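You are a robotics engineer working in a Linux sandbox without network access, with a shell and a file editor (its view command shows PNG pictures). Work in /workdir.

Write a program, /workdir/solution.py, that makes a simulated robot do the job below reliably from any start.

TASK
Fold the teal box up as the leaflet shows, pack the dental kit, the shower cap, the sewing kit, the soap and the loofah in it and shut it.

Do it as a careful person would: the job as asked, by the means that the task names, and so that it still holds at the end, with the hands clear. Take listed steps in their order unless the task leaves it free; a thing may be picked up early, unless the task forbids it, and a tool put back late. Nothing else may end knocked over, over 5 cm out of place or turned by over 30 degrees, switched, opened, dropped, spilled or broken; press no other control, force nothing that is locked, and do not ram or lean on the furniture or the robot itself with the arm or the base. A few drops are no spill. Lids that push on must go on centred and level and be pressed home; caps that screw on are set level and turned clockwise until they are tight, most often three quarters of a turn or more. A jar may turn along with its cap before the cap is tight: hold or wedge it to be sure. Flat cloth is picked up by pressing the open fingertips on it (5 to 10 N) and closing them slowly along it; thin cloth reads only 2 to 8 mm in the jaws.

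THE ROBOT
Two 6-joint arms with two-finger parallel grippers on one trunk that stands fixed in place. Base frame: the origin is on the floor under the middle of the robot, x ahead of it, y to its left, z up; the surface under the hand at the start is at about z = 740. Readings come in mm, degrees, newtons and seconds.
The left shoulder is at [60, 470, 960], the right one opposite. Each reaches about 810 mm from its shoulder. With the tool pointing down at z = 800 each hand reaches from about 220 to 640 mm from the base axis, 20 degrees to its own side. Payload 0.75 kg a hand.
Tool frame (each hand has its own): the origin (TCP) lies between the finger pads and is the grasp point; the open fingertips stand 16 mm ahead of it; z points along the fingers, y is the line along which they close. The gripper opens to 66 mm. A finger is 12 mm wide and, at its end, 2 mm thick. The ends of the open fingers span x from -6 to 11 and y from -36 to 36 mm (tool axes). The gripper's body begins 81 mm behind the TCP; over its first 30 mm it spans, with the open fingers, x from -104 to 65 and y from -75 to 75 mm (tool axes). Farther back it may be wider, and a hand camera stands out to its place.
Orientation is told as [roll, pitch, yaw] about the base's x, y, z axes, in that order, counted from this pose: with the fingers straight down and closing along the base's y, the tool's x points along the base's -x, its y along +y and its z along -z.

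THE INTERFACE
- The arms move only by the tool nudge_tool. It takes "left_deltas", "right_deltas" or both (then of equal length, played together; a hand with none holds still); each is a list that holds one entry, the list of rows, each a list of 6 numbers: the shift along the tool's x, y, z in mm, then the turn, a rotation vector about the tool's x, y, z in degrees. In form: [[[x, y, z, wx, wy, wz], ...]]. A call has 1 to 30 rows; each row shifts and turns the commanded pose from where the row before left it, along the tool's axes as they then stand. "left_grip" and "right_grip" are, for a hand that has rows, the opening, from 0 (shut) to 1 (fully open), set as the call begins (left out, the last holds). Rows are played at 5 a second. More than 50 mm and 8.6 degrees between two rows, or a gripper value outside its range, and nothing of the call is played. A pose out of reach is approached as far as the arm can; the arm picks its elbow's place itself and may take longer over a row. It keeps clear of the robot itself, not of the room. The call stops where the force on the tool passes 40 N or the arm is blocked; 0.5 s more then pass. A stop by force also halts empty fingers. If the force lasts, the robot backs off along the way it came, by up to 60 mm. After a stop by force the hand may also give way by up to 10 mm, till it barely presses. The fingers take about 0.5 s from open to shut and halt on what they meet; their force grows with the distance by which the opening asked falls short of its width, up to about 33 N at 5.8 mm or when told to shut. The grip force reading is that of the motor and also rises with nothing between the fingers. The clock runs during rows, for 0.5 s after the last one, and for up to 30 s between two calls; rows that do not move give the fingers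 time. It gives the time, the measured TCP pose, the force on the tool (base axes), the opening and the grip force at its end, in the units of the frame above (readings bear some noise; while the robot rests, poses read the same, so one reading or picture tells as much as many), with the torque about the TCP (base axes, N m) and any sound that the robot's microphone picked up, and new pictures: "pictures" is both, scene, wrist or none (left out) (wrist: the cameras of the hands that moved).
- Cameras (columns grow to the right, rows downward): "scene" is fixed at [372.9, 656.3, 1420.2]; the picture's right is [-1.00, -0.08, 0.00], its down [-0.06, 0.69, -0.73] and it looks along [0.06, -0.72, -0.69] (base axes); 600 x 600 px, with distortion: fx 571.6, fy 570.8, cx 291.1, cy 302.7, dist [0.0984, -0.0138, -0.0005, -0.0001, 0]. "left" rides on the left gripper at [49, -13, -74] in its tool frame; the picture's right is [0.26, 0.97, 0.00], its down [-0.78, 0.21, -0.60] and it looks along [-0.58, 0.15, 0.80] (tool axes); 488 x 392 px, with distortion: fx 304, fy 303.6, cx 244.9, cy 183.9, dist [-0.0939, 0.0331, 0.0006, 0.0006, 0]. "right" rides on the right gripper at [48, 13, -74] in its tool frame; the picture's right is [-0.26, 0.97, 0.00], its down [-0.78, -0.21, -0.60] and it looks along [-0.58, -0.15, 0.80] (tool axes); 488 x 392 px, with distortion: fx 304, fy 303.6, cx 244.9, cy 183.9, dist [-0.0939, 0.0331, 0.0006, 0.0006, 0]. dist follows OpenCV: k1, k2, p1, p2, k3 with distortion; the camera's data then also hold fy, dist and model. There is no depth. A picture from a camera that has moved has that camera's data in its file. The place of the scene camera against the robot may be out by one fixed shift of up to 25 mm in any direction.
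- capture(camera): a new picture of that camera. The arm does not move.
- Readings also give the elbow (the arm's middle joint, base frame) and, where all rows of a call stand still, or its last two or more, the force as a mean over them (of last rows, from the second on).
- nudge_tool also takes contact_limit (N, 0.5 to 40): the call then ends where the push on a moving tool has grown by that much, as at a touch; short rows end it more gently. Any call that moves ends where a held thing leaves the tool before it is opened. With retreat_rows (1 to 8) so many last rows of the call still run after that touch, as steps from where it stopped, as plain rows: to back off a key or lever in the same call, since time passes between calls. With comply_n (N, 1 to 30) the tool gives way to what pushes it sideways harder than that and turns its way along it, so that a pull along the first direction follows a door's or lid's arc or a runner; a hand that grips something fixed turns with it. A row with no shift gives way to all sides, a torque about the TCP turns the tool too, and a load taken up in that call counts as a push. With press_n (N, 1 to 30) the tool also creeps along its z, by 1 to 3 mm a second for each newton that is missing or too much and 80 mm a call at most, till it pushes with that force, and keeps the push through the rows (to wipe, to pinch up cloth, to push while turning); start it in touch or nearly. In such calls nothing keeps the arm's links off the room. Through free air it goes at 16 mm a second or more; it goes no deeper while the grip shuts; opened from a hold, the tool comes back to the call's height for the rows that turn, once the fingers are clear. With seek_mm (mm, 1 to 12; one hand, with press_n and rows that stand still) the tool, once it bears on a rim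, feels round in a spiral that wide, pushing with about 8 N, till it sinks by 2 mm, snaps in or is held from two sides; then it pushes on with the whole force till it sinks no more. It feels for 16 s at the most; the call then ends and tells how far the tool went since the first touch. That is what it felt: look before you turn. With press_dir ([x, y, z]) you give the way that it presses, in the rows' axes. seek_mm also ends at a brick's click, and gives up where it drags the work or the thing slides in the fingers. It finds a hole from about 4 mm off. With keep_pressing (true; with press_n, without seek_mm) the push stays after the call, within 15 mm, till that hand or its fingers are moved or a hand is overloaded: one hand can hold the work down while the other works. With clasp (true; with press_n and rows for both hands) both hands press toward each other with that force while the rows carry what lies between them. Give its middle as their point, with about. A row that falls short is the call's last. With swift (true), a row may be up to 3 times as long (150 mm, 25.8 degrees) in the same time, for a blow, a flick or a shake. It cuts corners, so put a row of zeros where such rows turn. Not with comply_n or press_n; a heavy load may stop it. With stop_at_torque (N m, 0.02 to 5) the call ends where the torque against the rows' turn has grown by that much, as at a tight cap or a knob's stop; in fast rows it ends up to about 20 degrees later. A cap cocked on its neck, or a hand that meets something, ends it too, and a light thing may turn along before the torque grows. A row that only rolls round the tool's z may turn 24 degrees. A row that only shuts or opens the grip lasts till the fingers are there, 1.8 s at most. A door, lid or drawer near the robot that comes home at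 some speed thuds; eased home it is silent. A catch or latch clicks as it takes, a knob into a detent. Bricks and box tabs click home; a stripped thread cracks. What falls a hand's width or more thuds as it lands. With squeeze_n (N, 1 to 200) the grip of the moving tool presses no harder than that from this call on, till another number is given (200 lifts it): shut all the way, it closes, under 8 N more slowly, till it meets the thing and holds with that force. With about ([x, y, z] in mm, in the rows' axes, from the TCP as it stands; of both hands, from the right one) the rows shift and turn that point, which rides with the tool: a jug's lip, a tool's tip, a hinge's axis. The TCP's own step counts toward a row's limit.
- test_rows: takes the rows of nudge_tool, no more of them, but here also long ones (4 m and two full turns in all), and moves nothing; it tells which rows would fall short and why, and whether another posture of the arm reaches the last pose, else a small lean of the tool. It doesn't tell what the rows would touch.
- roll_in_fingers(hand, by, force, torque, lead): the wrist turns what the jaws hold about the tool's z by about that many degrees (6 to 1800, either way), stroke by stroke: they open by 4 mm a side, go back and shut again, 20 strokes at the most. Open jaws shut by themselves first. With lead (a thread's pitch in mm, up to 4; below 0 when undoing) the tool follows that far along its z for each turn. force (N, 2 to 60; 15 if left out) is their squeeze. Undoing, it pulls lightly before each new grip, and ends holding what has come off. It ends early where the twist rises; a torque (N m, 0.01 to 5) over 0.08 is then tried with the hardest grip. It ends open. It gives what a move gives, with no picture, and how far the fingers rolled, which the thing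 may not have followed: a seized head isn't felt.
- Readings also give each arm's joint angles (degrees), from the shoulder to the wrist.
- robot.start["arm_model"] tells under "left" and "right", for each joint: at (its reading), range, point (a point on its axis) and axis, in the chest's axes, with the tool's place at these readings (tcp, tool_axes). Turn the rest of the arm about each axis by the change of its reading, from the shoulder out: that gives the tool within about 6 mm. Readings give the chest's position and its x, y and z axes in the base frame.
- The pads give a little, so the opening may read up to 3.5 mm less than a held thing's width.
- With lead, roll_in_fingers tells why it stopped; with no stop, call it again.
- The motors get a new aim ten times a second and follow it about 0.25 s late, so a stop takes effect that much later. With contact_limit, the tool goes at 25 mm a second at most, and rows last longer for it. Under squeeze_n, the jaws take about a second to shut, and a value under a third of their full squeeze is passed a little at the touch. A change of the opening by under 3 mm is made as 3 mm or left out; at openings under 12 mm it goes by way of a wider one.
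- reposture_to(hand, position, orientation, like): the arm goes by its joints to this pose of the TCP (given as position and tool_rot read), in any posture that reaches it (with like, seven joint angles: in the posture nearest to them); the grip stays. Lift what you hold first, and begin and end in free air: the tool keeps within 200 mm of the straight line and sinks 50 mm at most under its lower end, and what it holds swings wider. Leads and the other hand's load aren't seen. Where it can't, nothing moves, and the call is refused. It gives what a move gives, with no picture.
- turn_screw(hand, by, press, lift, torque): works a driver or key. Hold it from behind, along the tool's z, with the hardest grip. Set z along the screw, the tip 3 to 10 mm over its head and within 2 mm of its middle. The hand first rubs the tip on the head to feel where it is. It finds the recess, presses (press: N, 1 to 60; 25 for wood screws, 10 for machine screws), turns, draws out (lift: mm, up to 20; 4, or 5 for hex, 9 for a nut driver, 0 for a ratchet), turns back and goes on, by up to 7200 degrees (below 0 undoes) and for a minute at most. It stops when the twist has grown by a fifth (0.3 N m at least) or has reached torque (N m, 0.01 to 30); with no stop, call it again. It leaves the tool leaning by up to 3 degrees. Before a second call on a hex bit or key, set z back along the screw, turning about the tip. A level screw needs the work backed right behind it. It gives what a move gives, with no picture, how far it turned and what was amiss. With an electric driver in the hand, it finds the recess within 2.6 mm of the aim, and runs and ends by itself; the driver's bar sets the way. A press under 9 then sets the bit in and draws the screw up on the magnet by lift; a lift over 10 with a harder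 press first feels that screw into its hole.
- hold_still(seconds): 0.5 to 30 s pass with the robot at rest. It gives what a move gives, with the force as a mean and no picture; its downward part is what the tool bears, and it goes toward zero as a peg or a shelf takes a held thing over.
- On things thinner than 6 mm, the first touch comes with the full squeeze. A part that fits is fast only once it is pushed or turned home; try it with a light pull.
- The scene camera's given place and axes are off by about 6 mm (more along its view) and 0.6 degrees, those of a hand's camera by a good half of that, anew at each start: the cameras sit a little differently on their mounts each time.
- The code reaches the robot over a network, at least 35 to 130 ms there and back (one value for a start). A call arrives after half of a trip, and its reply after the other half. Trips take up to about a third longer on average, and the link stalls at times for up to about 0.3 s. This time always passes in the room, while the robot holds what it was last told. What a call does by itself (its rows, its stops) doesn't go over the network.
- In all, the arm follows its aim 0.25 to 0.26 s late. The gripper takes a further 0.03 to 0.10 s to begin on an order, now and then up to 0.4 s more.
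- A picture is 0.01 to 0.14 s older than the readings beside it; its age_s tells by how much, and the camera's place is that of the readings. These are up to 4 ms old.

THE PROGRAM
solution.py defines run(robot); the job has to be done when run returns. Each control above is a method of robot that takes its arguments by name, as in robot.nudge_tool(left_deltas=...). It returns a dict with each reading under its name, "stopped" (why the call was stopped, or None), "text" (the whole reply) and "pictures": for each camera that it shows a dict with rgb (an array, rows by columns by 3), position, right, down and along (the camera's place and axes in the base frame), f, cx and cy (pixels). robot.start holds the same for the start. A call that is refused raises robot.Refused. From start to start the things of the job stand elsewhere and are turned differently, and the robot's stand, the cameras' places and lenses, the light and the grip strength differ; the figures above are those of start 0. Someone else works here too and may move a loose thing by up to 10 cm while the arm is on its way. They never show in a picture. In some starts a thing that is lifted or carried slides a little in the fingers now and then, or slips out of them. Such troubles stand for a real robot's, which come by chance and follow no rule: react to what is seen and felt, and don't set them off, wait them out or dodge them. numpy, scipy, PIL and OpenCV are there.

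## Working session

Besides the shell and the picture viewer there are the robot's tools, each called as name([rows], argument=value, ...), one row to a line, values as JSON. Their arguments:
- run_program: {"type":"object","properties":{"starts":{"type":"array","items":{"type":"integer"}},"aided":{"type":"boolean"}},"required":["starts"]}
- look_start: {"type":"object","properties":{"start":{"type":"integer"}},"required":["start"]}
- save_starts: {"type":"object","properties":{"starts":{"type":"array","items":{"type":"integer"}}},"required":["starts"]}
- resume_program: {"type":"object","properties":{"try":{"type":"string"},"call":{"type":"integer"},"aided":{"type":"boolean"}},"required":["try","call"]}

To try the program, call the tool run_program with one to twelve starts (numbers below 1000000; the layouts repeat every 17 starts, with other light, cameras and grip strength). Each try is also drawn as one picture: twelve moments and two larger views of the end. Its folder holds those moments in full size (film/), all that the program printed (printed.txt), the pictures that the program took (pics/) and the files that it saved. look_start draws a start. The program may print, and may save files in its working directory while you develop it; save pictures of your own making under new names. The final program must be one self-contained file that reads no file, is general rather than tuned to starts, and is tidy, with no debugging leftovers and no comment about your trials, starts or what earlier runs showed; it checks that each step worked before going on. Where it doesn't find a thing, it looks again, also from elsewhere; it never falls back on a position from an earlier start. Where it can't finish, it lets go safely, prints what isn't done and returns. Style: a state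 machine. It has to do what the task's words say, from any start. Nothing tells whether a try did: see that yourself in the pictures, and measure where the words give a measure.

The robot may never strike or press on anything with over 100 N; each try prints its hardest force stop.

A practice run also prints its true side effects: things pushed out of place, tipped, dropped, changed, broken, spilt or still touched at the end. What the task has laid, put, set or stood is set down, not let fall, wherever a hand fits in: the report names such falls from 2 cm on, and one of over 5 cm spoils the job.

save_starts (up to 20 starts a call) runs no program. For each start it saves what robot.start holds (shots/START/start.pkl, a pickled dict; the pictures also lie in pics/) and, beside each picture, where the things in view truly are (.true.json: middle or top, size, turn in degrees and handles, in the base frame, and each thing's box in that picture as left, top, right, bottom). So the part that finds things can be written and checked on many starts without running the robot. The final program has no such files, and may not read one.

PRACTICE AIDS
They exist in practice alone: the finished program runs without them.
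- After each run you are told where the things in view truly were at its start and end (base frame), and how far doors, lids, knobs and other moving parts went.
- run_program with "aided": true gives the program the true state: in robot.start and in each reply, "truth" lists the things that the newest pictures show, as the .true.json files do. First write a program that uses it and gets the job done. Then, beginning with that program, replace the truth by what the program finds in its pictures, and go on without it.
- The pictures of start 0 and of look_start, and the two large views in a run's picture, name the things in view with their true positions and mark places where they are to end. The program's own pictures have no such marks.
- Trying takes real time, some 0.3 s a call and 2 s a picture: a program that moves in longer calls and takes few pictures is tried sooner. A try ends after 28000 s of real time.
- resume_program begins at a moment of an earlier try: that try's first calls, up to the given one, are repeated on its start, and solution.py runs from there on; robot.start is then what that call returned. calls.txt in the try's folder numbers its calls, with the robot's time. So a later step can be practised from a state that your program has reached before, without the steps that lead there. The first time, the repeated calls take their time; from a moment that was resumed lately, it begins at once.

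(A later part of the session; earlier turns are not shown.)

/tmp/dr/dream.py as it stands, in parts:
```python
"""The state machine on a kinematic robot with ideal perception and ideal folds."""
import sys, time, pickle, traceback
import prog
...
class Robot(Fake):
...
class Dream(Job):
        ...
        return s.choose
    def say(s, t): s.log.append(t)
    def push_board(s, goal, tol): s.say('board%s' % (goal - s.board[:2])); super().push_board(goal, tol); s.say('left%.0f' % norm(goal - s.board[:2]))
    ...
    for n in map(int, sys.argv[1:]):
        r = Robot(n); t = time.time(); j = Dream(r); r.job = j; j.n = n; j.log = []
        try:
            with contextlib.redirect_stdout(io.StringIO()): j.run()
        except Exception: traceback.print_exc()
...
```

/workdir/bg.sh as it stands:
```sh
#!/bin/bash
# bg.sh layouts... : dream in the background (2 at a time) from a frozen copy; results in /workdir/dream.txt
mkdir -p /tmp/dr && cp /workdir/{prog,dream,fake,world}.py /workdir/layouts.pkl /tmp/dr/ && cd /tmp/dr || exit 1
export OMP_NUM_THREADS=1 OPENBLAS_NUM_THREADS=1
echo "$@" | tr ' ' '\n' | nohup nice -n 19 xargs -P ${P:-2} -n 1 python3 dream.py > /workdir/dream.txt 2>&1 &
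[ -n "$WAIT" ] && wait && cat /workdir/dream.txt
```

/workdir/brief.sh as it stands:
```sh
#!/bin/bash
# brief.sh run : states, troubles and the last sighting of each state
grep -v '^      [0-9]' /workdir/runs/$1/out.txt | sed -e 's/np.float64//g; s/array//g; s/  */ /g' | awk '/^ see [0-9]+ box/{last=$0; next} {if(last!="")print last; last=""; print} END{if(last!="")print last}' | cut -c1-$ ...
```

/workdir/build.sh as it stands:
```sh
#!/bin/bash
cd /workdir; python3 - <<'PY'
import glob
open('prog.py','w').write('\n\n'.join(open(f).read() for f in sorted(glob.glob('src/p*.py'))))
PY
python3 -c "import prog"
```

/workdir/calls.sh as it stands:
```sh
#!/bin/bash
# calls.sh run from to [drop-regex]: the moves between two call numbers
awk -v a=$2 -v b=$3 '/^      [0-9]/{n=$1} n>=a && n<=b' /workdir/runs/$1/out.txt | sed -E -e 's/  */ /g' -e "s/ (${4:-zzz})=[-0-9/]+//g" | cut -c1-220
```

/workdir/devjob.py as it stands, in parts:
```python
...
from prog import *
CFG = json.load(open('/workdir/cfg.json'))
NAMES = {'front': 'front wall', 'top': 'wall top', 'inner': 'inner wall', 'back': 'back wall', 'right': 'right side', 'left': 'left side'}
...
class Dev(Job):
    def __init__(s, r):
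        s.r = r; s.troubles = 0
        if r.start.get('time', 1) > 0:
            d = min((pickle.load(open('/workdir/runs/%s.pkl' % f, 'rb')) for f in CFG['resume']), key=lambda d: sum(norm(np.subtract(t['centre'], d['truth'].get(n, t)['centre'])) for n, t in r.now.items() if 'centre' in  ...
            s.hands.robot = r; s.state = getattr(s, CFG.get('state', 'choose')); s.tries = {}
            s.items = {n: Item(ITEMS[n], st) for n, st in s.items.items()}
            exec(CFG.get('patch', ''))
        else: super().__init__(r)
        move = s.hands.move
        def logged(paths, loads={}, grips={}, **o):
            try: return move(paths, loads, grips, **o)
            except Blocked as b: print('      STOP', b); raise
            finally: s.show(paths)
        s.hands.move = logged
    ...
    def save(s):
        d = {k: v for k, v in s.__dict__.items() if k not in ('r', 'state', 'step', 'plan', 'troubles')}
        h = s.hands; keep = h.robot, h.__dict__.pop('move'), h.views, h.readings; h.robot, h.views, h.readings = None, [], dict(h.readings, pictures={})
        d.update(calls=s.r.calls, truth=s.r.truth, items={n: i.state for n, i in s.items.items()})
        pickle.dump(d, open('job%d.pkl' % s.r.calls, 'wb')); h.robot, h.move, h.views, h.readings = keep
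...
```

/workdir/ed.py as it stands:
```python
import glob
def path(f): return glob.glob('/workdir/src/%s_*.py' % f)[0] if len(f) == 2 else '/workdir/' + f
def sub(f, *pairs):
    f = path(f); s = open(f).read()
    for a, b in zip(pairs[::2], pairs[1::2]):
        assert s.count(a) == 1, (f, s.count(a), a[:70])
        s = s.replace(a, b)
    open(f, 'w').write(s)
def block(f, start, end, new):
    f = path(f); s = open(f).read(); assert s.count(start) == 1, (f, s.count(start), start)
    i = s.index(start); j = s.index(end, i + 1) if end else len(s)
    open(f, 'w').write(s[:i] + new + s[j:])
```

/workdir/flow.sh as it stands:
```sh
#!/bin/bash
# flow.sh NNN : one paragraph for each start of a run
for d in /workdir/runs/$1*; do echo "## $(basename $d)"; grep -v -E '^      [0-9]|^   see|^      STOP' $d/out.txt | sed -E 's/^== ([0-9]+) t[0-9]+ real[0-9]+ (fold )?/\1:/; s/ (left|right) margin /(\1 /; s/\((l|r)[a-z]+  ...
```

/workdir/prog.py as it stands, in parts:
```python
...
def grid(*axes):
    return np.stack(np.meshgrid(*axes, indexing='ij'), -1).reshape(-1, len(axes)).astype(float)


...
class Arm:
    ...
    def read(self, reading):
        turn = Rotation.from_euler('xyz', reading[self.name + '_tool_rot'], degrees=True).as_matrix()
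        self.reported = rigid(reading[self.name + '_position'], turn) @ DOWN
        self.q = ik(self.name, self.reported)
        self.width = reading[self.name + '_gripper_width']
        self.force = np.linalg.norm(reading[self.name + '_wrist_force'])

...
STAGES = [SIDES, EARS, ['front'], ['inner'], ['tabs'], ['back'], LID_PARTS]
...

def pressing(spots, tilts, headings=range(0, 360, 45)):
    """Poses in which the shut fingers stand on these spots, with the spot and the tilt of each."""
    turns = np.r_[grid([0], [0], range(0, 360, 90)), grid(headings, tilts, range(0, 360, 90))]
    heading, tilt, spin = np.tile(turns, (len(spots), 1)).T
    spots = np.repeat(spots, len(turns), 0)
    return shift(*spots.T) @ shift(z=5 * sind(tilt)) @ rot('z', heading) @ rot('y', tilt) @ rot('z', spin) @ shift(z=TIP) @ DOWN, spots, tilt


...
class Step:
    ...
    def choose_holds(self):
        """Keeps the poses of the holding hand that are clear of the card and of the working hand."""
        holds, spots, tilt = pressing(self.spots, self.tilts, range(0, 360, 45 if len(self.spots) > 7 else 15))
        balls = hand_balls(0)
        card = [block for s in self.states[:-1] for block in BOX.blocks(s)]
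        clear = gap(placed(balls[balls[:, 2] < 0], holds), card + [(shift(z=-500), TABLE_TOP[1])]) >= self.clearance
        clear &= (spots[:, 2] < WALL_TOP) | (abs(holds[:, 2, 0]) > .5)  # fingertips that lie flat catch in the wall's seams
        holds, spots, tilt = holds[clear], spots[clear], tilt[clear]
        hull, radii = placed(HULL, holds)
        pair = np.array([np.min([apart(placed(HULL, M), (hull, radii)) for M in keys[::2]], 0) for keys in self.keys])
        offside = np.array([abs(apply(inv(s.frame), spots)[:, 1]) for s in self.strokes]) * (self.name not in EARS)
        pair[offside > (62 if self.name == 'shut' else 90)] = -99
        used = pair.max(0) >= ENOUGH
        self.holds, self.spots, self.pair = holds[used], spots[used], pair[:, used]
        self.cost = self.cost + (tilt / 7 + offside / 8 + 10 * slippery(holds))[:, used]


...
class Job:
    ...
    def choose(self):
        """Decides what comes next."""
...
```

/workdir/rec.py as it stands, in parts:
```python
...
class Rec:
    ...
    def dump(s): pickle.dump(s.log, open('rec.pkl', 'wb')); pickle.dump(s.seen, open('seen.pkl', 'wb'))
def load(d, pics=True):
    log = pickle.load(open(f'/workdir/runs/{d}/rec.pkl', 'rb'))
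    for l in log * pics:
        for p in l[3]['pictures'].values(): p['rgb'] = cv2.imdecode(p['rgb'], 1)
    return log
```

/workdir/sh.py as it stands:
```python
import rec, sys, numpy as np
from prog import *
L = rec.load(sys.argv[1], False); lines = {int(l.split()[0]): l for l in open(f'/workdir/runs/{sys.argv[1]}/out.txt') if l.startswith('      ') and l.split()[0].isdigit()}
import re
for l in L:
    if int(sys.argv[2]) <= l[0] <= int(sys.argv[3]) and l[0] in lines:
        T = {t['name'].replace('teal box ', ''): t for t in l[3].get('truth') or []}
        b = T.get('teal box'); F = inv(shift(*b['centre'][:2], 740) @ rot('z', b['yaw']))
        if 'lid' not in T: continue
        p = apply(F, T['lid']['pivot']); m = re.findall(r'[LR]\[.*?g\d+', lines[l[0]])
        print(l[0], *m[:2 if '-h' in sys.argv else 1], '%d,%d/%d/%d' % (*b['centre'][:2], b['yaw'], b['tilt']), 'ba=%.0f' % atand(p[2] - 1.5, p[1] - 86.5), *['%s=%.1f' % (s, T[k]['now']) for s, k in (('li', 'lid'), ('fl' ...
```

```bash
cd /workdir && python3 sh.py 075_start4 606 640 -h | cut -c1-140; ./brief.sh 075_start4
```

```text
606 R[48 -82 56] e[3 0 -2] F[-1 -2 20] g0 335,-6/-43/0 ba=33 li=-0.9 fl=58.4 rw=97.1 lw=87.3
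608 L[156 2 171] e[0 3 -4] F[2 -9 -2] g66 R[-169 -63 56] e[0 -3 -2] F[-1 1 20] g0 335,-6/-43/0 ba=33 li=-0.9 fl=58.4 rw=97.1 lw=87.3
609 L[153 1 95] e[-3 2 1] F[0 -1 2] g66 R[-169 -63 56] e[0 -3 -2] F[-2 2 20] g0 335,-6/-43/0 ba=33 li=-0.9 fl=58.4 rw=97.1 lw=87.3
610 L[-141 -1 140] e[2 -1 0] F[6 9 0] g66 R[-168 -64 56] e[1 -4 -3] F[-2 1 21] g0 335,-6/-43/0 ba=91 li=51.5 fl=58.4 rw=97.0 lw=87.7
611 L[-123 3 127] e[0 1 0] F[-4 -10 0] g66 R[-168 -64 56] e[1 -4 -2] F[4 -1 17] g0 335,-6/-43/0 ba=87 li=58.9 fl=66.2 rw=97.0 lw=87.8
612 L[-122 3 114] e[1 2 -3] F[1 10 2] g58 R[-168 -63 56] e[1 -2 -3] F[2 0 19] g0 335,-6/-43/0 ba=85 li=67.3 fl=84.5 rw=96.9 lw=87.8
613 L[-121 3 107] e[0 3 -2] F[-2 11 4] g50 R[-169 -62 56] e[0 -2 -3] F[4 1 22] g0 335,-6/-43/0 ba=85 li=69.6 fl=107.3 rw=96.6 lw=87.8
614 L[-120 -2 102] e[4 -2 1] F[0 11 3] g50 R[-169 -62 56] e[0 -2 -3] F[4 1 22] g0 335,-7/-43/0 ba=84 li=69.6 fl=113.3 rw=96.5 lw=87.8
615 L[-124 -2 91] e[4 -1 1] F[1 10 3] g50 R[-169 -62 56] e[0 -2 -3] F[3 1 22] g0 335,-7/-43/0 ba=85 li=73.7 fl=113.9 rw=96.2 lw=87.8
616 L[-130 -2 69] e[3 -1 2] F[2 10 2] g50 R[-169 -62 56] e[0 -2 -3] F[2 1 21] g0 335,-7/-43/0 ba=85 li=82.0 fl=114.3 rw=95.6 lw=87.9
617 L[-140 -4 67] e[2 -3 0] F[-5 -12 -2] g66 R[-168 -63 56] e[1 -3 -2] F[1 -1 17] g0 335,-7/-43/0 ba=86 li=84.1 fl=91.9 rw=95.6 lw=87.9
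618 L[-148 -2 66] e[2 -3 -1] F[-4 -12 -2] g66 R[-168 -63 56] e[1 -3 -2] F[0 2 20] g0 335,-7/-43/0 ba=86 li=89.1 fl=89.8 rw=95.6 lw=87.9
619 L[-152 1 60] e[-2 0 1] F[0 -2 3] g66 R[-168 -63 56] e[1 -3 -2] F[1 0 20] g0 335,-7/-43/0 ba=87 li=92.3 fl=87.3 rw=95.6 lw=88.0
620 L[-152 1 60] e[-2 0 1] F[0 -2 2] g66 R[-168 -63 56] e[1 -3 -2] F[1 0 19] g0 335,-7/-43/0 ba=87 li=92.4 fl=87.3 rw=95.6 lw=88.0
621 R[-168 -61 57] e[1 -1 -1] F[-2 1 1] g0 335,-7/-43/0 ba=87 li=92.4 fl=87.3 rw=95.6 lw=88.0
622 R[-199 -89 144] e[-2 -1 0] F[0 0 -5] g0 335,-7/-43/0 ba=87 li=92.4 fl=87.2 rw=95.6 lw=88.0
623 L[-152 1 68] e[-3 0 2] F[-1 -3 -4] g66 335,-7/-43/0 ba=87 li=92.5 fl=87.1 rw=95.6 lw=88.0
624 L[-152 1 148] e[-2 0 0] F[0 -1 -6] g66 335,-7/-43/0 ba=87 li=92.5 fl=87.1 rw=95.6 lw=88.0
625 L[-169 -32 249] e[-1 1 -2] F[8 -4 0] g66 R[-72 -141 216] e[-2 0 -2] F[0 2 -3] g66 335,-7/-43/0 ba=87 li=92.5 fl=87.1 rw=95.6 lw=88.0
== 600 t1006 real1 fold shut left margin 17
 see 628 box [337. 1.9 316.5 0. ] err [2. 8.9] -0.5 tilt 0 moved 9 fr=90/90 to=90/95 in=90/84 ba=96/88 li=83/92 fl=90/87 R=90/91 rfe=90/90 rbe=90/90 rw=94/96 L=90/90 lfe=90/90 lbe=90/90 lw=92/88
== 628 t1051 real72 finish
The box is folded, packed and shut.
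== end 629 t1057 real76 ['back', 'dental kit', 'flap', 'front', 'inner', 'left', 'left_back_ear', 'left_front_ear', 'left_wing', 'loofah', 'right', 'right_back_ear', 'right_front_ear', 'right_wing', '
```

```bash
cd /workdir && python3 - <<'EOF'
from ed import *
sub('p6', "def pressing(spots, tilts, headings=range(0, 360, 45)):", "def pressing(spots, tilts):",
 "grid(headings, tilts, range(0, 360, 90))]", "grid(range(0, 360, 45), tilts, range(0, 360, 90))]",
 "pressing(self.spots, self.tilts, range(0, 360, 45 if len(self.spots) > 7 else 15))", "pressing(self.spots, self.tilts)")
import json
json.dump({"troubles": 4, "folds": 3, "real": 3000}, open('/workdir/cfg.json','w'))
s = open('dream.py').read()
s = s.replace("    def say(s, t)", """    def choose(s):
        if set(sum(STAGES, [])) <= s.done and not getattr(s, 'kept', 0):
            s.kept = 1; st = s.state; s.state = s.step = s.plan = None; pickle.dump(s, open('/workdir/dreams/%d.pkl' % s.n, 'wb')); s.state = st
        return super().choose()
    def say(s, t)""")
s = s.replace("r = Robot(n); t = time.time(); j = Dream(r); r.job = j; j.n = n; j.log = []", """r = Robot(n); t = time.time(); j = Dream(r); r.job = j; j.n = n
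        if os.environ.get('PACK'): j = pickle.load(open('/workdir/dreams/%d.pkl' % n, 'rb')); r = j.hands.robot; j.state = j.choose
        j.log = []""").replace("import sys, time", "import os, sys, time")
open('dream.py', 'w').write(s)
EOF
./build.sh; mkdir -p dreams; P=1 ./bg.sh 10 11 16 12 2 3 5 6 8 9 14 1
```

```text
(no output)
```

run_program(starts=[0,1,2,15], aided=true)

```text
start 0: the program ran to its end; ended at 639 s after 406 calls; force stops 2, the hardest at 40 N; side effects: none; picture: runs/076_start0/film.png
truly, at the start (base frame, mm): teal box middle [330.0, 3.0, 741.0], turned -4.0 degrees; dental kit middle [268.0, -315.0, 758.0], turned 85.0 degrees; teal box inside top [330.0, 5.0, 743.0], turned -4.0 degrees; shower cap middle [346.0, -369.0, 758.0], turned 85.0 degrees; sewing kit middle [353.0, -274.0, 756.0], turned 85.0 degrees; soap middle [433.0, -376.0, 757.0], turned 85.0 degrees; loofah middle [441.0, -281.0, 759.0], turned 85.0 degrees; sundries board middle [359.0, -322.0, 744.0], turned 85.0 degrees; teal box left side middle [203.0, 12.0, 741.0], turned to 0.0 degrees (shut 90.0, open 0.0); teal box front wall middle [322.0, -109.0, 741.0], turned to -0.0 degrees (shut 90.0, open 0.0); teal box left front ear middle [195.0, -100.0, 741.0], turned to -0.0 degrees (shut 90.0, open 0.0); teal box wall top middle [320.0, -138.0, 741.0], turned to -0.0 degrees (shut 90.0, open 0.0); teal box back wall middle [338.0, 115.0, 741.0], turned to -0.0 degrees (shut 90.0, open 0.0); teal box inner wall middle [318.0, -166.0, 741.0], turned to -0.0 degrees (shut 90.0, open 0.0); teal box left back ear middle [212.0, 123.0, 741.0], turned to 0.0 degrees (shut 90.0, open 0.0); teal box right side middle [457.0, -6.0, 741.0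], turned to 0.0 degrees (shut 90.0, open 0.0)
truly, at the end (base frame, mm): teal box middle [363.0, 151.0, 792.0], turned 167.0 degrees; dental kit middle [268.0, -315.0, 758.0], turned 85.0 degrees; teal box inside top [363.0, 149.0, 792.0], turned 167.0 degrees; shower cap middle [346.0, -369.0, 758.0], turned 85.0 degrees; sewing kit middle [353.0, -274.0, 756.0], turned 85.0 degrees; soap middle [433.0, -376.0, 757.0], turned 85.0 degrees; loofah middle [441.0, -281.0, 759.0], turned 85.0 degrees; teal box wall top middle [372.0, 188.0, 882.0], turned to 85.6 degrees (shut 90.0, open 0.0); teal box front wall middle [376.0, 206.0, 863.0], turned to 89.5 degrees (shut 90.0, open 0.0); teal box inner wall middle [375.0, 199.0, 859.0], turned to 93.6 degrees (shut 90.0, open 0.0); teal box right side middle [261.0, 160.0, 813.0], turned to 89.0 degrees (shut 90.0, open 0.0); teal box left side middle [459.0, 113.0, 813.0], turned to 89.0 degrees (shut 90.0, open 0.0); teal box right back ear middle [273.0, 87.0, 764.0], turned to 88.7 degrees (shut 90.0, open 0.0); teal box back wall middle [341.0, 57.0, 742.0], turned to 36.1 degrees (shut 90.0, open 0.0); teal box left back ear middle [416.0, 53.0, 764.0], turned to 88.9 degrees (shut 90.0, open 0.0); teal box lid middle [317.0, -47.0, 742.0], turned to -0.9 degrees (shut 90.0, open 0.0)
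truly, parts that move: teal box left side turns from 90 (shut) to 0 (open) degrees: 0 at the start, 0 to 160.8 on the way, 89 at the end; teal box front wall turns from 90 (shut) to 0 (open) degrees: -0 at the start, -0 to 90.6 on the way, 89.5 at the end; teal box left front ear turns from 90 (shut) to 0 (open) degrees: -0 at the start, -77.5 to 160.4 on the way, 89.6 at the end; teal box wall top turns from 90 (shut) to 0 (open) degrees: -0 at the start, -0 to 114.5 on the way, 85.6 at the end; teal box back wall turns from 90 (shut) to 0 (open) degrees: -0 at the start, -0.7 to 91.9 on the way, 36.1 at the end; teal box inner wall turns from 90 (shut) to 0 (open) degrees: -0 at the start, -0 to 109.3 on the way, 93.6 at the end; teal box left back ear turns from 90 (shut) to 0 (open) degrees: 0 at the start, -77.5 to 160.3 on the way, 88.9 at the end; teal box right side turns from 90 (shut) to 0 (open) degrees: 0 at the start, 0 to 160.5 on the way, 89 at the end

start 1: the program ran to its end; ended at 377 s after 179 calls; force stops 1, the hardest at 48 N; side effects: welcome is still touched; welcome front is still touched; picture: runs/076_start1/film.png
truly, at the start (base frame, mm): teal box middle [349.0, 67.0, 741.0], turned -27.0 degrees; dental kit middle [275.0, -440.0, 758.0], turned 158.0 degrees; teal box inside top [350.0, 69.0, 743.0], turned -27.0 degrees; shower cap middle [350.0, -382.0, 758.0], turned 158.0 degrees; sewing kit middle [261.0, -346.0, 756.0], turned 158.0 degrees; soap middle [383.0, -300.0, 757.0], turned 158.0 degrees; loofah middle [293.0, -265.0, 759.0], turned 158.0 degrees; teal box front wall middle [299.0, -33.0, 741.0], turned to -0.0 degrees (shut 90.0, open 0.0); teal box wall top middle [286.0, -59.0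, 741.0], turned to -0.0 degrees (shut 90.0, open 0.0); teal box inner wall middle [273.0, -84.0, 741.0], turned to -0.0 degrees (shut 90.0, open 0.0); teal box left front ear middle [185.0, 23.0, 741.0], turned to -0.0 degrees (shut 90.0, open 0.0); teal box right front ear middle [412.0, -90.0, 741.0], turned to -0.0 degrees (shut 90.0, open 0.0); teal box left side middle [235.0, 124.0, 741.0], turned to 0.0 degrees (shut 90.0, open 0.0); sundries board middle [309.0, -355.0, 744.0], turned 158.0 degrees; teal box right side middle [463.0, 10.0, 741.0], turned to 0.0 degrees (shut 90.0, open 0.0); teal box back wall middle [399.0, 167.0, 741.0], turned to -0.0 degrees (shut 90.0, open 0.0)
truly, at the end (base frame, mm): teal box middle [254.0, 155.0, 805.0], turned -18.0 degrees; dental kit middle [275.0, -440.0, 758.0], turned 158.0 degrees; teal box inside top [255.0, 157.0, 806.0], turned -18.0 degrees; shower cap middle [350.0, -382.0, 758.0], turned 158.0 degrees; sewing kit middle [261.0, -346.0, 756.0], turned 158.0 degrees; soap middle [383.0, -300.0, 757.0], turned 158.0 degrees; loofah middle [293.0, -265.0, 759.0], turned 158.0 degrees; teal box right side middle [358.0, 125.0, 793.0], turned to 79.2 degrees (shut 90.0, open 0.0); teal box right front ear middle [336.0, 16.0, 799.0], turned to -19.5 degrees (shut 90.0, open 0.0); teal box right back ear middle [399.0, 224.0, 775.0], turned to -31.0 degrees (shut 90.0, open 0.0); teal box front wall middle [223.0, 48.0, 817.0], turned to 0.8 degrees (shut 90.0, open 0.0); teal box wall top middle [216.0, 20.0, 820.0], turned to 1.3 degrees (shut 90.0, open 0.0); teal box inner wall middle [209.0, -7.0, 824.0], turned to 1.4 degrees (shut 90.0, open 0.0); teal box back wall middle [284.0, 263.0, 794.0],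 turned to 1.6 degrees (shut 90.0, open 0.0); teal box left side middle [168.0, 186.0, 864.0], turned to 82.7 degrees (shut 90.0, open 0.0); teal box left front ear middle [135.0, 79.0, 876.0], turned to -6.6 degrees (shut 90.0, open 0.0)
truly, parts that move: teal box front wall turns from 90 (shut) to 0 (open) degrees: -0 at the start, -0.1 to 3.8 on the way, 0.8 at the end; teal box wall top turns from 90 (shut) to 0 (open) degrees: -0 at the start, -0 to 1.9 on the way, 1.3 at the end; teal box inner wall turns from 90 (shut) to 0 (open) degrees: -0 at the start, -0 to 1.6 on the way, 1.4 at the end; teal box left front ear turns from 90 (shut) to 0 (open) degrees: -0 at the start, -27.7 to 0.1 on the way, -6.6 at the end; teal box right front ear turns from 90 (shut) to 0 (open) degrees: -0 at the start, -77.6 to -0 on the way, -19.5 at the end; teal box left side turns from 90 (shut) to 0 (open) degrees: 0 at the start, 0 to 149.6 on the way, 82.7 at the end; teal box right side turns from 90 (shut) to 0 (open) degrees: 0 at the start, 0 to 160.8 on the way, 79.2 at the end; teal box back wall turns from 90 (shut) to 0 (open) degrees: -0 at the start, -0.1 to 5.3 on the way, 1.6 at the end

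start 2: the program ran to its end; ended at 939 s after 563 calls; force stops 1, the hardest at 42 N; side effects: none; picture: runs/076_start2/film.png
truly, at the start (base frame, mm): teal box middle [274.0, 194.0, 741.0], turned 43.0 degrees; dental kit middle [569.0, 12.0, 758.0], turned -25.0 degrees; teal box inside top [273.0, 196.0, 743.0], turned 43.0 degrees; shower cap middle [490.0, -42.0, 758.0], turned -25.0 degrees; sewing kit middle [577.0, -82.0, 756.0], turned -25.0 degrees; soap middle [453.0, -122.0, 757.0], turned -25.0 degrees; loofah middle [540.0, -162.0, 759.0], turned -25.0 degrees; teal box front wall middle [350.0, 112.0, 741.0], turned to -0.0 degrees (shut 90.0, open 0.0); teal box wall top middle [370.0, 91.0, 741.0], turned to -0.0 degrees (shut 90.0, open 0.0); teal box left front ear middle [257.0, 26.0, 741.0], turned to -0.0 degrees (shut 90.0, open 0.0); teal box inner wall middle [389.0, 70.0, 741.0], turned to -0.0 degrees (shut 90.0, open 0.0); teal box right front ear middle [444.0, 198.0, 741.0], turned to -0.0 degrees (shut 90.0, open 0.0); teal box left side middle [181.0, 108.0, 741.0], turned to 0.0 degrees (shut 90.0, open 0.0); sundries board middle [530.0, -71.0, 744.0], turned -25.0 degrees; teal box right side middle [368.0, 281.0, 741.0], turned to 0.0 degrees (shut 90.0, open 0.0); teal box back wall middle [198.0, 277.0, 741.0], turned to -0.0 degrees (shut 90.0, open 0.0)
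truly, at the end (base frame, mm): teal box middle [320.0, 49.0, 741.0], turned -18.0 degrees; dental kit middle [581.0, 19.0, 758.0], turned -34.0 degrees; teal box inside top [320.0, 50.0, 743.0], turned -18.0 degrees; shower cap middle [496.0, -23.0, 758.0], turned -34.0 degrees; sewing kit middle [576.0, -76.0, 756.0], turned -34.0 degrees; soap middle [447.0, -96.0, 757.0], turned -34.0 degrees; loofah middle [525.0, -148.0, 759.0], turned -34.0 degrees; teal box right side middle [416.0, 18.0, 767.0], turned to 89.7 degrees (shut 90.0, open 0.0); sundries board middle [530.0, -58.0, 744.0], turned -34.0 degrees; teal box right back ear middle [414.0, 105.0, 767.0], turned to 90.8 degrees (shut 90.0, open 0.0); teal box wall top middle [294.0, -31.0, 793.0], turned to 90.1 degrees (shut 90.0, open 0.0); teal box inner wall middle [295.0, -27.0, 767.0], turned to 89.1 degrees (shut 90.0, open 0.0); teal box front wall middle [293.0, -34.0, 767.0], turned to 89.4 degrees (shut 90.0, open 0.0); teal box right lid wing middle [468.0, 204.0, 828.0], turned to 97.9 degrees (shut 90.0, open 0.0); teal box back wall middle [352.0, 152.0, 755.0], turned to 31.7 degrees (shut 90.0, open 0.0); teal box lid middle [380.0, 240.0, 810.0], turned to -1.2 degrees (shut 90.0, open 0.0)
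truly, parts that move: teal box front wall turns from 90 (shut) to 0 (open) degrees: -0 at the start, -2.7 to 90.5 on the way, 89.4 at the end; teal box wall top turns from 90 (shut) to 0 (open) degrees: -0 at the start, -0.1 to 109.6 on the way, 90.1 at the end; teal box left front ear turns from 90 (shut) to 0 (open) degrees: -0 at the start, -75.6 to 154.8 on the way, 89.6 at the end; teal box inner wall turns from 90 (shut) to 0 (open) degrees: -0 at the start, -0 to 100.2 on the way, 89.1 at the end; teal box right front ear turns from 90 (shut) to 0 (open) degrees: -0 at the start, -76.3 to 156.4 on the way, 89.6 at the end; teal box left side turns from 90 (shut) to 0 (open) degrees: 0 at the start, 0 to 160.1 on the way, 89.7 at the end; teal box right side turns from 90 (shut) to 0 (open) degrees: 0 at the start, 0 to 160.6 on the way, 89.7 at the end; teal box back wall turns from 90 (shut) to 0 (open) degrees: -0 at the start, -1.6 to 91.3 on the way, 31.7 at the end

start 15: the program ran to its end; ended at 797 s after 493 calls; force stops 0; side effects: none; picture: runs/076_start15/film.png
truly, at the start (base frame, mm): teal box middle [381.0, 82.0, 741.0], turned 17.0 degrees; dental kit middle [558.0, -394.0, 758.0], turned -118.0 degrees; teal box inside top [380.0, 84.0, 743.0], turned 17.0 degrees; shower cap middle [508.0, -314.0, 758.0], turned -118.0 degrees; sewing kit middle [463.0, -399.0, 756.0], turned -118.0 degrees; soap middle [430.0, -273.0, 757.0], turned -118.0 degrees; loofah middle [385.0, -358.0, 759.0], turned -118.0 degrees; teal box left front ear middle [293.0, -63.0, 741.0], turned to -0.0 degrees (shut 90.0, open 0.0); teal box left side middle [259.0, 44.0, 741.0], turned to 0.0 degrees (shut 90.0, open 0.0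); teal box front wall middle [414.0, -25.0, 741.0], turned to -0.0 degrees (shut 90.0, open 0.0); teal box wall top middle [423.0, -53.0, 741.0], turned to -0.0 degrees (shut 90.0, open 0.0); teal box inner wall middle [432.0, -80.0, 741.0], turned to -0.0 degrees (shut 90.0, open 0.0); teal box left back ear middle [226.0, 151.0, 741.0], turned to 0.0 degrees (shut 90.0, open 0.0); teal box back wall middle [347.0, 189.0, 741.0], turned to -0.0 degrees (shut 90.0, open 0.0); teal box right front ear middle [536.0, 13.0, 741.0], turned to -0.0 degrees (shut 90.0, open 0.0); teal box right side middle [502.0, 120.0, 741.0], turned to 0.0 degrees (shut 90.0, open 0.0)
truly, at the end (base frame, mm): teal box middle [358.0, -24.0, 741.0], turned -45.0 degrees; dental kit middle [558.0, -394.0, 758.0], turned -118.0 degrees; teal box inside top [359.0, -23.0, 743.0], turned -45.0 degrees; shower cap middle [508.0, -314.0, 758.0], turned -118.0 degrees; sewing kit middle [463.0, -399.0, 756.0], turned -118.0 degrees; soap middle [430.0, -273.0, 757.0], turned -118.0 degrees; loofah middle [385.0, -358.0, 759.0], turned -118.0 degrees; sundries board middle [477.0, -351.0, 744.0], turned -118.0 degrees; teal box right side middle [430.0, -96.0, 767.0], turned to 89.6 degrees (shut 90.0, open 0.0); teal box left lid wing middle [424.0, 176.0, 833.0], turned to 97.9 degrees (shut 90.0, open 0.0); teal box lid flap middle [543.0, 162.0, 881.0], turned to 62.4 degrees (shut 90.0, open 0.0); teal box right back ear middle [468.0, -17.0, 767.0], turned to 90.1 degrees (shut 90.0, open 0.0); teal box wall top middle [299.0, -83.0, 793.0], turned to 80.4 degrees (shut 90.0, open 0.0); teal box front wall middle [297.0, -85.0, 767.0], turned to 89.5 degrees (shut 90.0, open 0.0);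 teal box lid middle [497.0, 116.0, 815.0], turned to -1.1 degrees (shut 90.0, open 0.0); teal box inner wall middle [302.0, -80.0, 769.0], turned to 98.7 degrees (shut 90.0, open 0.0)
truly, parts that move: teal box left front ear turns from 90 (shut) to 0 (open) degrees: -0 at the start, -72 to 156.7 on the way, 89.6 at the end; teal box left side turns from 90 (shut) to 0 (open) degrees: 0 at the start, 0 to 159 on the way, 90.5 at the end; teal box front wall turns from 90 (shut) to 0 (open) degrees: -0 at the start, -0.6 to 90.6 on the way, 89.5 at the end; teal box wall top turns from 90 (shut) to 0 (open) degrees: -0 at the start, -0.2 to 108.2 on the way, 80.4 at the end; teal box inner wall turns from 90 (shut) to 0 (open) degrees: -0 at the start, -0 to 109 on the way, 98.7 at the end; teal box left back ear turns from 90 (shut) to 0 (open) degrees: 0 at the start, -72 to 158.3 on the way, 88.5 at the end; teal box back wall turns from 90 (shut) to 0 (open) degrees: -0 at the start, -1.6 to 91.3 on the way, 34.4 at the end; teal box right front ear turns from 90 (shut) to 0 (open) degrees: -0 at the start, -76.1 to 159.6 on the way, 89.6 at the end
```

```bash
cd /workdir && ./flow.sh 076
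```

```text
## 076_start0
0:survey 25:right(r18) 59:mv 73:left(l28) 105:rfe(l28) 128:lfe(l28) 153:rbe(l26) 178:lbe(l28) 202:mv 214:front(l28) 247:inner(l28) 281:tabs(l28) 297:back(l28) 325:back(l28) 351:back(l28) 381:back(l28) back: stopped in row 5 (left hand): F 40 N == end 406 t638 real871 ['back', 'front', 'inner', 'left', 'lbe', 'lfe', 'right', 'rbe', 'rfe', 'tabs'] 
## 076_start1
0:survey Trouble: stopped in row 25 (right hand): the arm was blocked 25:survey 52:mv 65:right(r27) 96:mv 108:left(l25) Trouble: stopped in row 9 (right hand): the arm was blocked (hand on something outside) 142:review 147:mv Trouble: the box has moved 155:review 159:mv Trouble: the box has moved 166:review 170:mv Trouble: the wall is not between the jaws == end 179 t377 real551 ['right'] 
## 076_start15
0:survey 25:right(l27) 55:mv 67:left(r28) 97:rfe(l27) 121:lfe(r28) 145:mv 158:rbe(l28) 181:lbe(r15) 204:front(r28) 240:inner(r28) 276:tabs(r28) 291:back(r28) 320:rwing(l28) 353:mv 367:lwing(r28) 398:flap(l28) 427:mv 441:pack 447:pack 453:pack 459:pack 465:pack 471:pack 477:pack 483:pack 489:pack Trouble: packing the dental kit keeps failing GAVE UP == end 493 t797 real1071 ['back', 'flap', 'front', 'inner', 'left', 'lbe', 'lfe', 'lwing', 'right', 'rbe', 'rfe', 'rwing', 'tabs'] 
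## 076_start2
0:survey 21:right(l28) 53:mv 53:make_room 70:mv 82:left(r28) 114:rfe(l28) 139:lfe(r28) 164:mv 177:rbe(r28) 202:lbe(r28) 228:front(l28) 261:inner(l28) 296:tabs(l28) 312:mv 324:back(l28) 351:lwing(r27) 382:flap(r14) 411:mv 423:rwing(l28) 453:mv 468:put_board_back 495:pack 502:pack 508:pack 514:pack 520:pack 527:pack 534:pack 541:pack 547:pack 553:pack 559:pack Trouble: packing the shower cap keeps failing GAVE UP == end 563 t939 real1276 ['back', 'flap', 'front', 'inner', 'left', 'lbe', 'lfe', 'lwing', 'right', 'rbe', 'rfe', 'rwing', 'tabs'] 
```

```bash
cd /workdir && grep -E 'see [0-9]+ (dental|shower|sew|soap|loo|board)' runs/076_start15/out.txt | sed -e 's/np.float64//g; s/array//g; s/  */ /g' | head -6; grep -E 'see [0-9]+ (dental|shower|sew|soap|loo|board)' runs/076_start15/out.txt | sed -e 's/np.float64//g; s/array//g; s/  */ /g' | tail -4;  echo; grep -E 'see [0-9]+ (dental|shower|sew|soap|loo|board)' runs/076_start2/out.txt | sed -e 's/np.float64//g; s/array//g; s/  */ /g' | sed -n '6,18p'; cat ov.py
```

```text
 see 25 dental kit True [ 554.1 -393. 748. 62.7] ('err', ([-3.9, 1. ]), (0.7), 758.0, 0)
 see 25 shower cap True [ 503.9 -312.3 748. 62.5] ('err', ([-4.1, 1.7]), (0.5), 758.0, 0)
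 see 25 sewing kit True [ 459.1 -398.4 748. 62.6] ('err', ([-3.9, 0.6]), (0.6), 756.0, 0)
 see 25 soap True [ 423.9 -271.5 748. 63.3] ('err', ([-6.1, 1.5]), (1.3), 757.0, 0)
 see 25 loofah True [ 379.9 -357.4 748. 63.3] ('err', ([-5.1, 0.6]), (1.3), 759.0, 0)
 see 445 dental kit True [ 553.5 -393.7 748. 62.6] ('err', ([-4.5, 0.3]), (0.6), 758.0, 0)
 see 481 dental kit True [ 554. -394.1 748. 63.1] ('err', ([-4. , -0.1]), (1.1), 758.0, 0)
 see 483 dental kit False [ 554. -394.1 748. 63.1] ('err', ([-4. , -0.1]), (1.1), 758.0, 0)
 see 487 dental kit True [ 554.2 -393.9 748. 63. ] ('err', ([-3.8, 0.1]), (1.0), 758.0, 0)
 see 489 dental kit False [ 554.2 -393.9 748. 63. ] ('err', ([-3.8, 0.1]), (1.0), 758.0, 0)

 see 56 board True [537.6 -72.3 740. -25.2] ('err', ([ 7.6, -1.3]), (-0.2))
 see 70 board True [ 614.7 -164.4 740. -27.4] ('err', ([ 7.7, -1.4]), (-0.4))
 see 471 board True [ 614.8 -163.3 740. -27.5] ('err', ([ 7.8, -0.3]), (-0.5))
 see 483 board True [ 466.6 -165.1 740. -33.1] ('err', ([ -63.4, -107.1]), (0.9))
 see 495 board True [538. -58. 740. -33.8] ('err', ([8., 0.]), (0.2))
 see 500 shower cap True [503.6 -24.3 748. -33.9] ('err', ([ 7.6, -1.3]), (0.1), 758.0, 0)
 see 502 shower cap True [ 504.3 -26.5 748. -124. ] ('err', ([ 8.3, -3.5]), (90.0), 758.0, 0)
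 see 506 sewing kit True [582.9 -76.8 748. -34.2] ('err', ([ 6.9, -0.8]), (-0.2), 756.0, 0)
 see 508 sewing kit False [582.9 -76.8 748. -34.2] ('err', ([ 6.9, -0.8]), (-0.2), 756.0, 0)
 see 512 sewing kit True [584.4 -78.1 748. -33.6] ('err', ([ 8.4, -2.1]), (0.4), 756.0, 0)
 see 514 sewing kit False [584.4 -78.1 748. -33.6] ('err', ([ 8.4, -2.1]), (0.4), 756.0, 0)
 see 518 shower cap True [ 507.3 -22.6 748. -123.3] ('err', ([11.3, 0.4]), (-89.3), 758.0, 0)
 see 520 shower cap False [ 507.3 -22.6 748. -123.3] ('err', ([11.3, 0.4]), (-89.3), 758.0, 0)
"""ov.py run call... : the pictures of these calls with the outline of the job saved next after them (or before, with -b)"""
import sys, glob, re, rec, devjob
from tv import *
def job_near(d, c, before=False):
    ns = sorted(int(re.findall(r'job(\d+)', f)[0]) for f in glob.glob(f'/workdir/runs/{d}/job*.pkl'))
    n = next((n for n in ns[::-1] if n <= c), ns[0]) if before else next((n for n in ns if n >= c), ns[-1])
    return pickle.load(open(f'/workdir/runs/{d}/job{n}.pkl', 'rb'))
job_after = job_near
def at(L, c):
    return max(i for i, l in enumerate(L) if l[0] <= c)
def views_at(L, c):
    c = at(L, c)
    r = next(l[3] for l in L[c::-1] if 'left_position' in l[3])
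    return [View(k, dict(p, rgb=cv2.imdecode(p['rgb'], 1)), None if k == 'scene' else A(k, r)) for k, p in L[c][3]['pictures'].items()]
def true_box(L, c, like):
    T = {}
    for l in L[:at(L, c) + 1]: T.update({t['name'].replace('teal box ', ''): t for t in l[3].get('truth') or []})
    return BOX.state(like, **{n: T.get(devjob.tname(n, T), {}).get('now', 0) for n in BOX.names[1:]}), T
if __name__ == '__main__':
    before = '-b' in sys.argv; args = [a for a in sys.argv[1:] if a != '-b']
    d = args[0]; L = rec.load(d, False); ims = []
    for c in map(int, args[1:]):
        J = job_near(d, c, before)
        ims += [draw(J['sight'], v, [(BOX, J['box'])] + [(ITEMS[n], s) for n, s in J['items'].items()]) for v in views_at(L, c)]
    tile(ims, min(3, len(ims)), 1.3 if len(ims) < 4 else 1.1)
```

```bash
cd /workdir && python3 ov.py -b 076_start15 447 483 && cp v/a.png v/b.png && python3 ov.py -b 076_start2 502 508 520 && python3 -c "
from PIL import Image
a, b = Image.open('v/a.png'), Image.open('v/b.png'); W = Image.new('RGB', (a.width, a.height + b.height)); W.paste(a, (0, 0)); W.paste(b, (0, a.height)); W.resize((W.width * 3 // 4, W.height * 3 // 4)).save('v/a.png')"
```

```text
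(no output)
```

View /workdir/v/a.png

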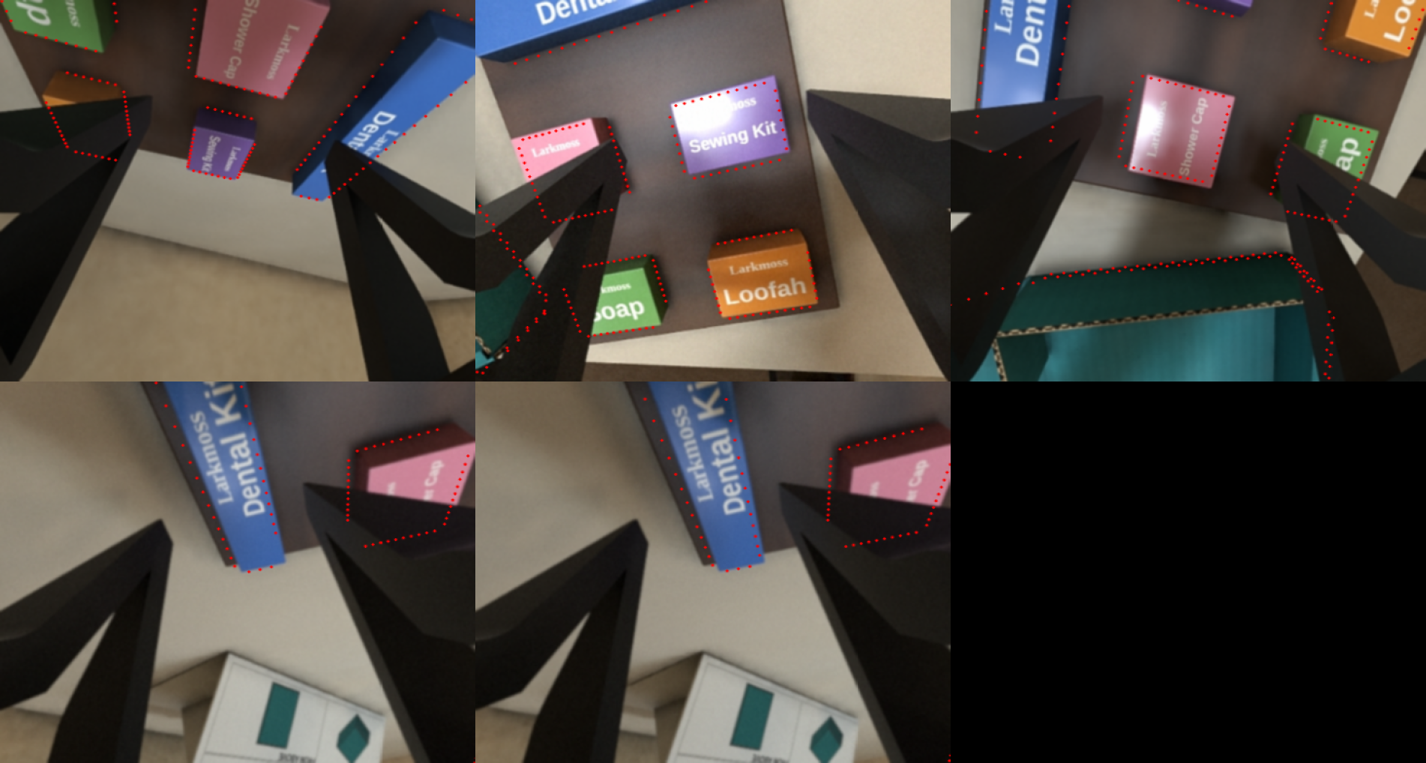

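```bash
cd /workdir && ./calls.sh 076_start2 468 495 '[a-zA-Z]+' | cut -c1-110 | head -20; python3 ov.py 076_start2 482 483; cat tv.py | head -30
```

```text
 469 L[115 -45 214] e[0 3 -3] F[13 -5 0] g66 R[233 -261 140] e[0 -2 -3] F[-6 -4 1] g66 320,49,741/-18/0
 see 471 board True [ 614.8 -163.3 740. -27.5] ('err', array([ 7.8, -0.3]), np.float64(-0.5))
 472 R[433 -173 59] e[0 0 1] F[-10 -6 2] g0 320,49,741/-18/0
 473 R[434 -172 34] e[0 1 1] F[2 0 2] g0 320,49,741/-18/0
 474 R[436 -169 8] e[2 4 6] F[3 1 3] g0 320,49,741/-18/0
 475 R[433 -171 0] e[-1 2 -3] F[-2 0 1] g0 320,49,741/-18/0
 476 R[423 -172 -1] e[3 -8 -4] F[15 5 -1] g0 320,49,741/-18/0
 477 R[323 -108 -1] e[0 -5 -3] F[10 5 -1] g0 320,49,741/-18/0
 478 R[318 -105 -2] e[-5 3 -1] F[4 5 5] g0 320,49,741/-18/0
 479 R[318 -104 -2] e[-4 3 -1] F[0 2 6] g0 320,49,741/-18/0
 480 R[325 -112 59] e[2 -4 -5] F[1 0 -5] g0 320,49,741/-18/0
 481 L[88 -51 174] e[-1 1 0] F[-11 7 -2] g66 R[202 -71 222] e[0 -1 -4] F[2 3 -4] g66 320,49,741/-18/0
 see 483 board True [ 466.6 -165.1 740. -33.1] ('err', array([ -63.4, -107.1]), np.float64(0.9))
 484 L[-66 459 173] e[0 2 -1] F[4 1 -1] g66 R[149 -287 53] e[0 -2 -2] F[5 6 -3] g0 320,49,741/-18/0
 485 R[149 -287 28] e[0 -2 -2] F[1 0 3] g0 320,49,741/-18/0
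 486 R[147 -286 0] e[-2 0 0] F[1 1 3] g0 320,49,741/-18/0
 487 R[147 -287 -2] e[-2 -1 -2] F[0 0 2] g0 320,49,741/-18/0
 488 R[155 -267 0] e[0 3 0] F[-4 -5 2] g0 320,49,741/-18/0
 489 R[191 -161 1] e[-2 4 1] F[-5 -7 2] g0 320,49,741/-18/0
 490 R[191 -161 1] e[0 0 0] F[-1 -3 -2] g0 320,49,741/-18/0
from prog import *
import pickle, time
from PIL import Image
np.set_printoptions(precision=1, suppress=True, linewidth=200)
class A:
    def __init__(s, h, r):
        s.reported = rigid(r[h + '_position'], Rotation.from_euler('xyz', r[h + '_tool_rot'], degrees=True).as_matrix()) @ DOWN; s.q = ik(h, s.reported)
def start_views(n):
    r = pickle.load(open(f'/workdir/shots/{n}/start.pkl', 'rb'))
    return [View(c, p, None if c == 'scene' else A(c, r)) for c, p in r['pictures'].items()]
def draw(S, v, things, verdict=False):
    im = v.rgb.astype(np.uint8).copy(); pose = S.pose(v)
    if verdict is not False: w = v.painted(verdict)[1]; im[w > 0] = (0, 255, 0); im[w == 0] //= 3
    for shape, st in things:
        F = shape.frames(st); n, out = shape.silhouette(F, pose[:3, 3])
        for u in v.project(pose, shape.rim_points(F)[n]):
            if abs(u).max() < 1e4: cv2.circle(im, (int(u[0] * 8 + .5), int(u[1] * 8 + .5)), 7, (255, 0, 0), -1, cv2.LINE_AA, 3)
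    return im
def tile(ims, cols=4, k=1., out='/workdir/v/a.png'):
    h, w = int(392 * k), int(488 * k); W = np.zeros((h * -(-len(ims) // cols), w * cols, 3), np.uint8)
    for i, im in enumerate(ims):
        s = min(h / im.shape[0], w / im.shape[1]); im = cv2.resize(im, None, fx=s, fy=s, interpolation=cv2.INTER_AREA)[:h, :w]
        W[i // cols * h:i // cols * h + im.shape[0], i % cols * w:i % cols * w + im.shape[1]] = im
    Image.fromarray(W).save(out)
if __name__ == '__main__':
    from world import BOX as BX, LEAF
    ims = []
    for n in range(17):
        V = start_views(n); S = Sight(); t = time.time()
        l, sc = S.find_leaflet(V, np.array([650, 50, TABLE, -90.]), 560, 90); t1 = time.time()
```

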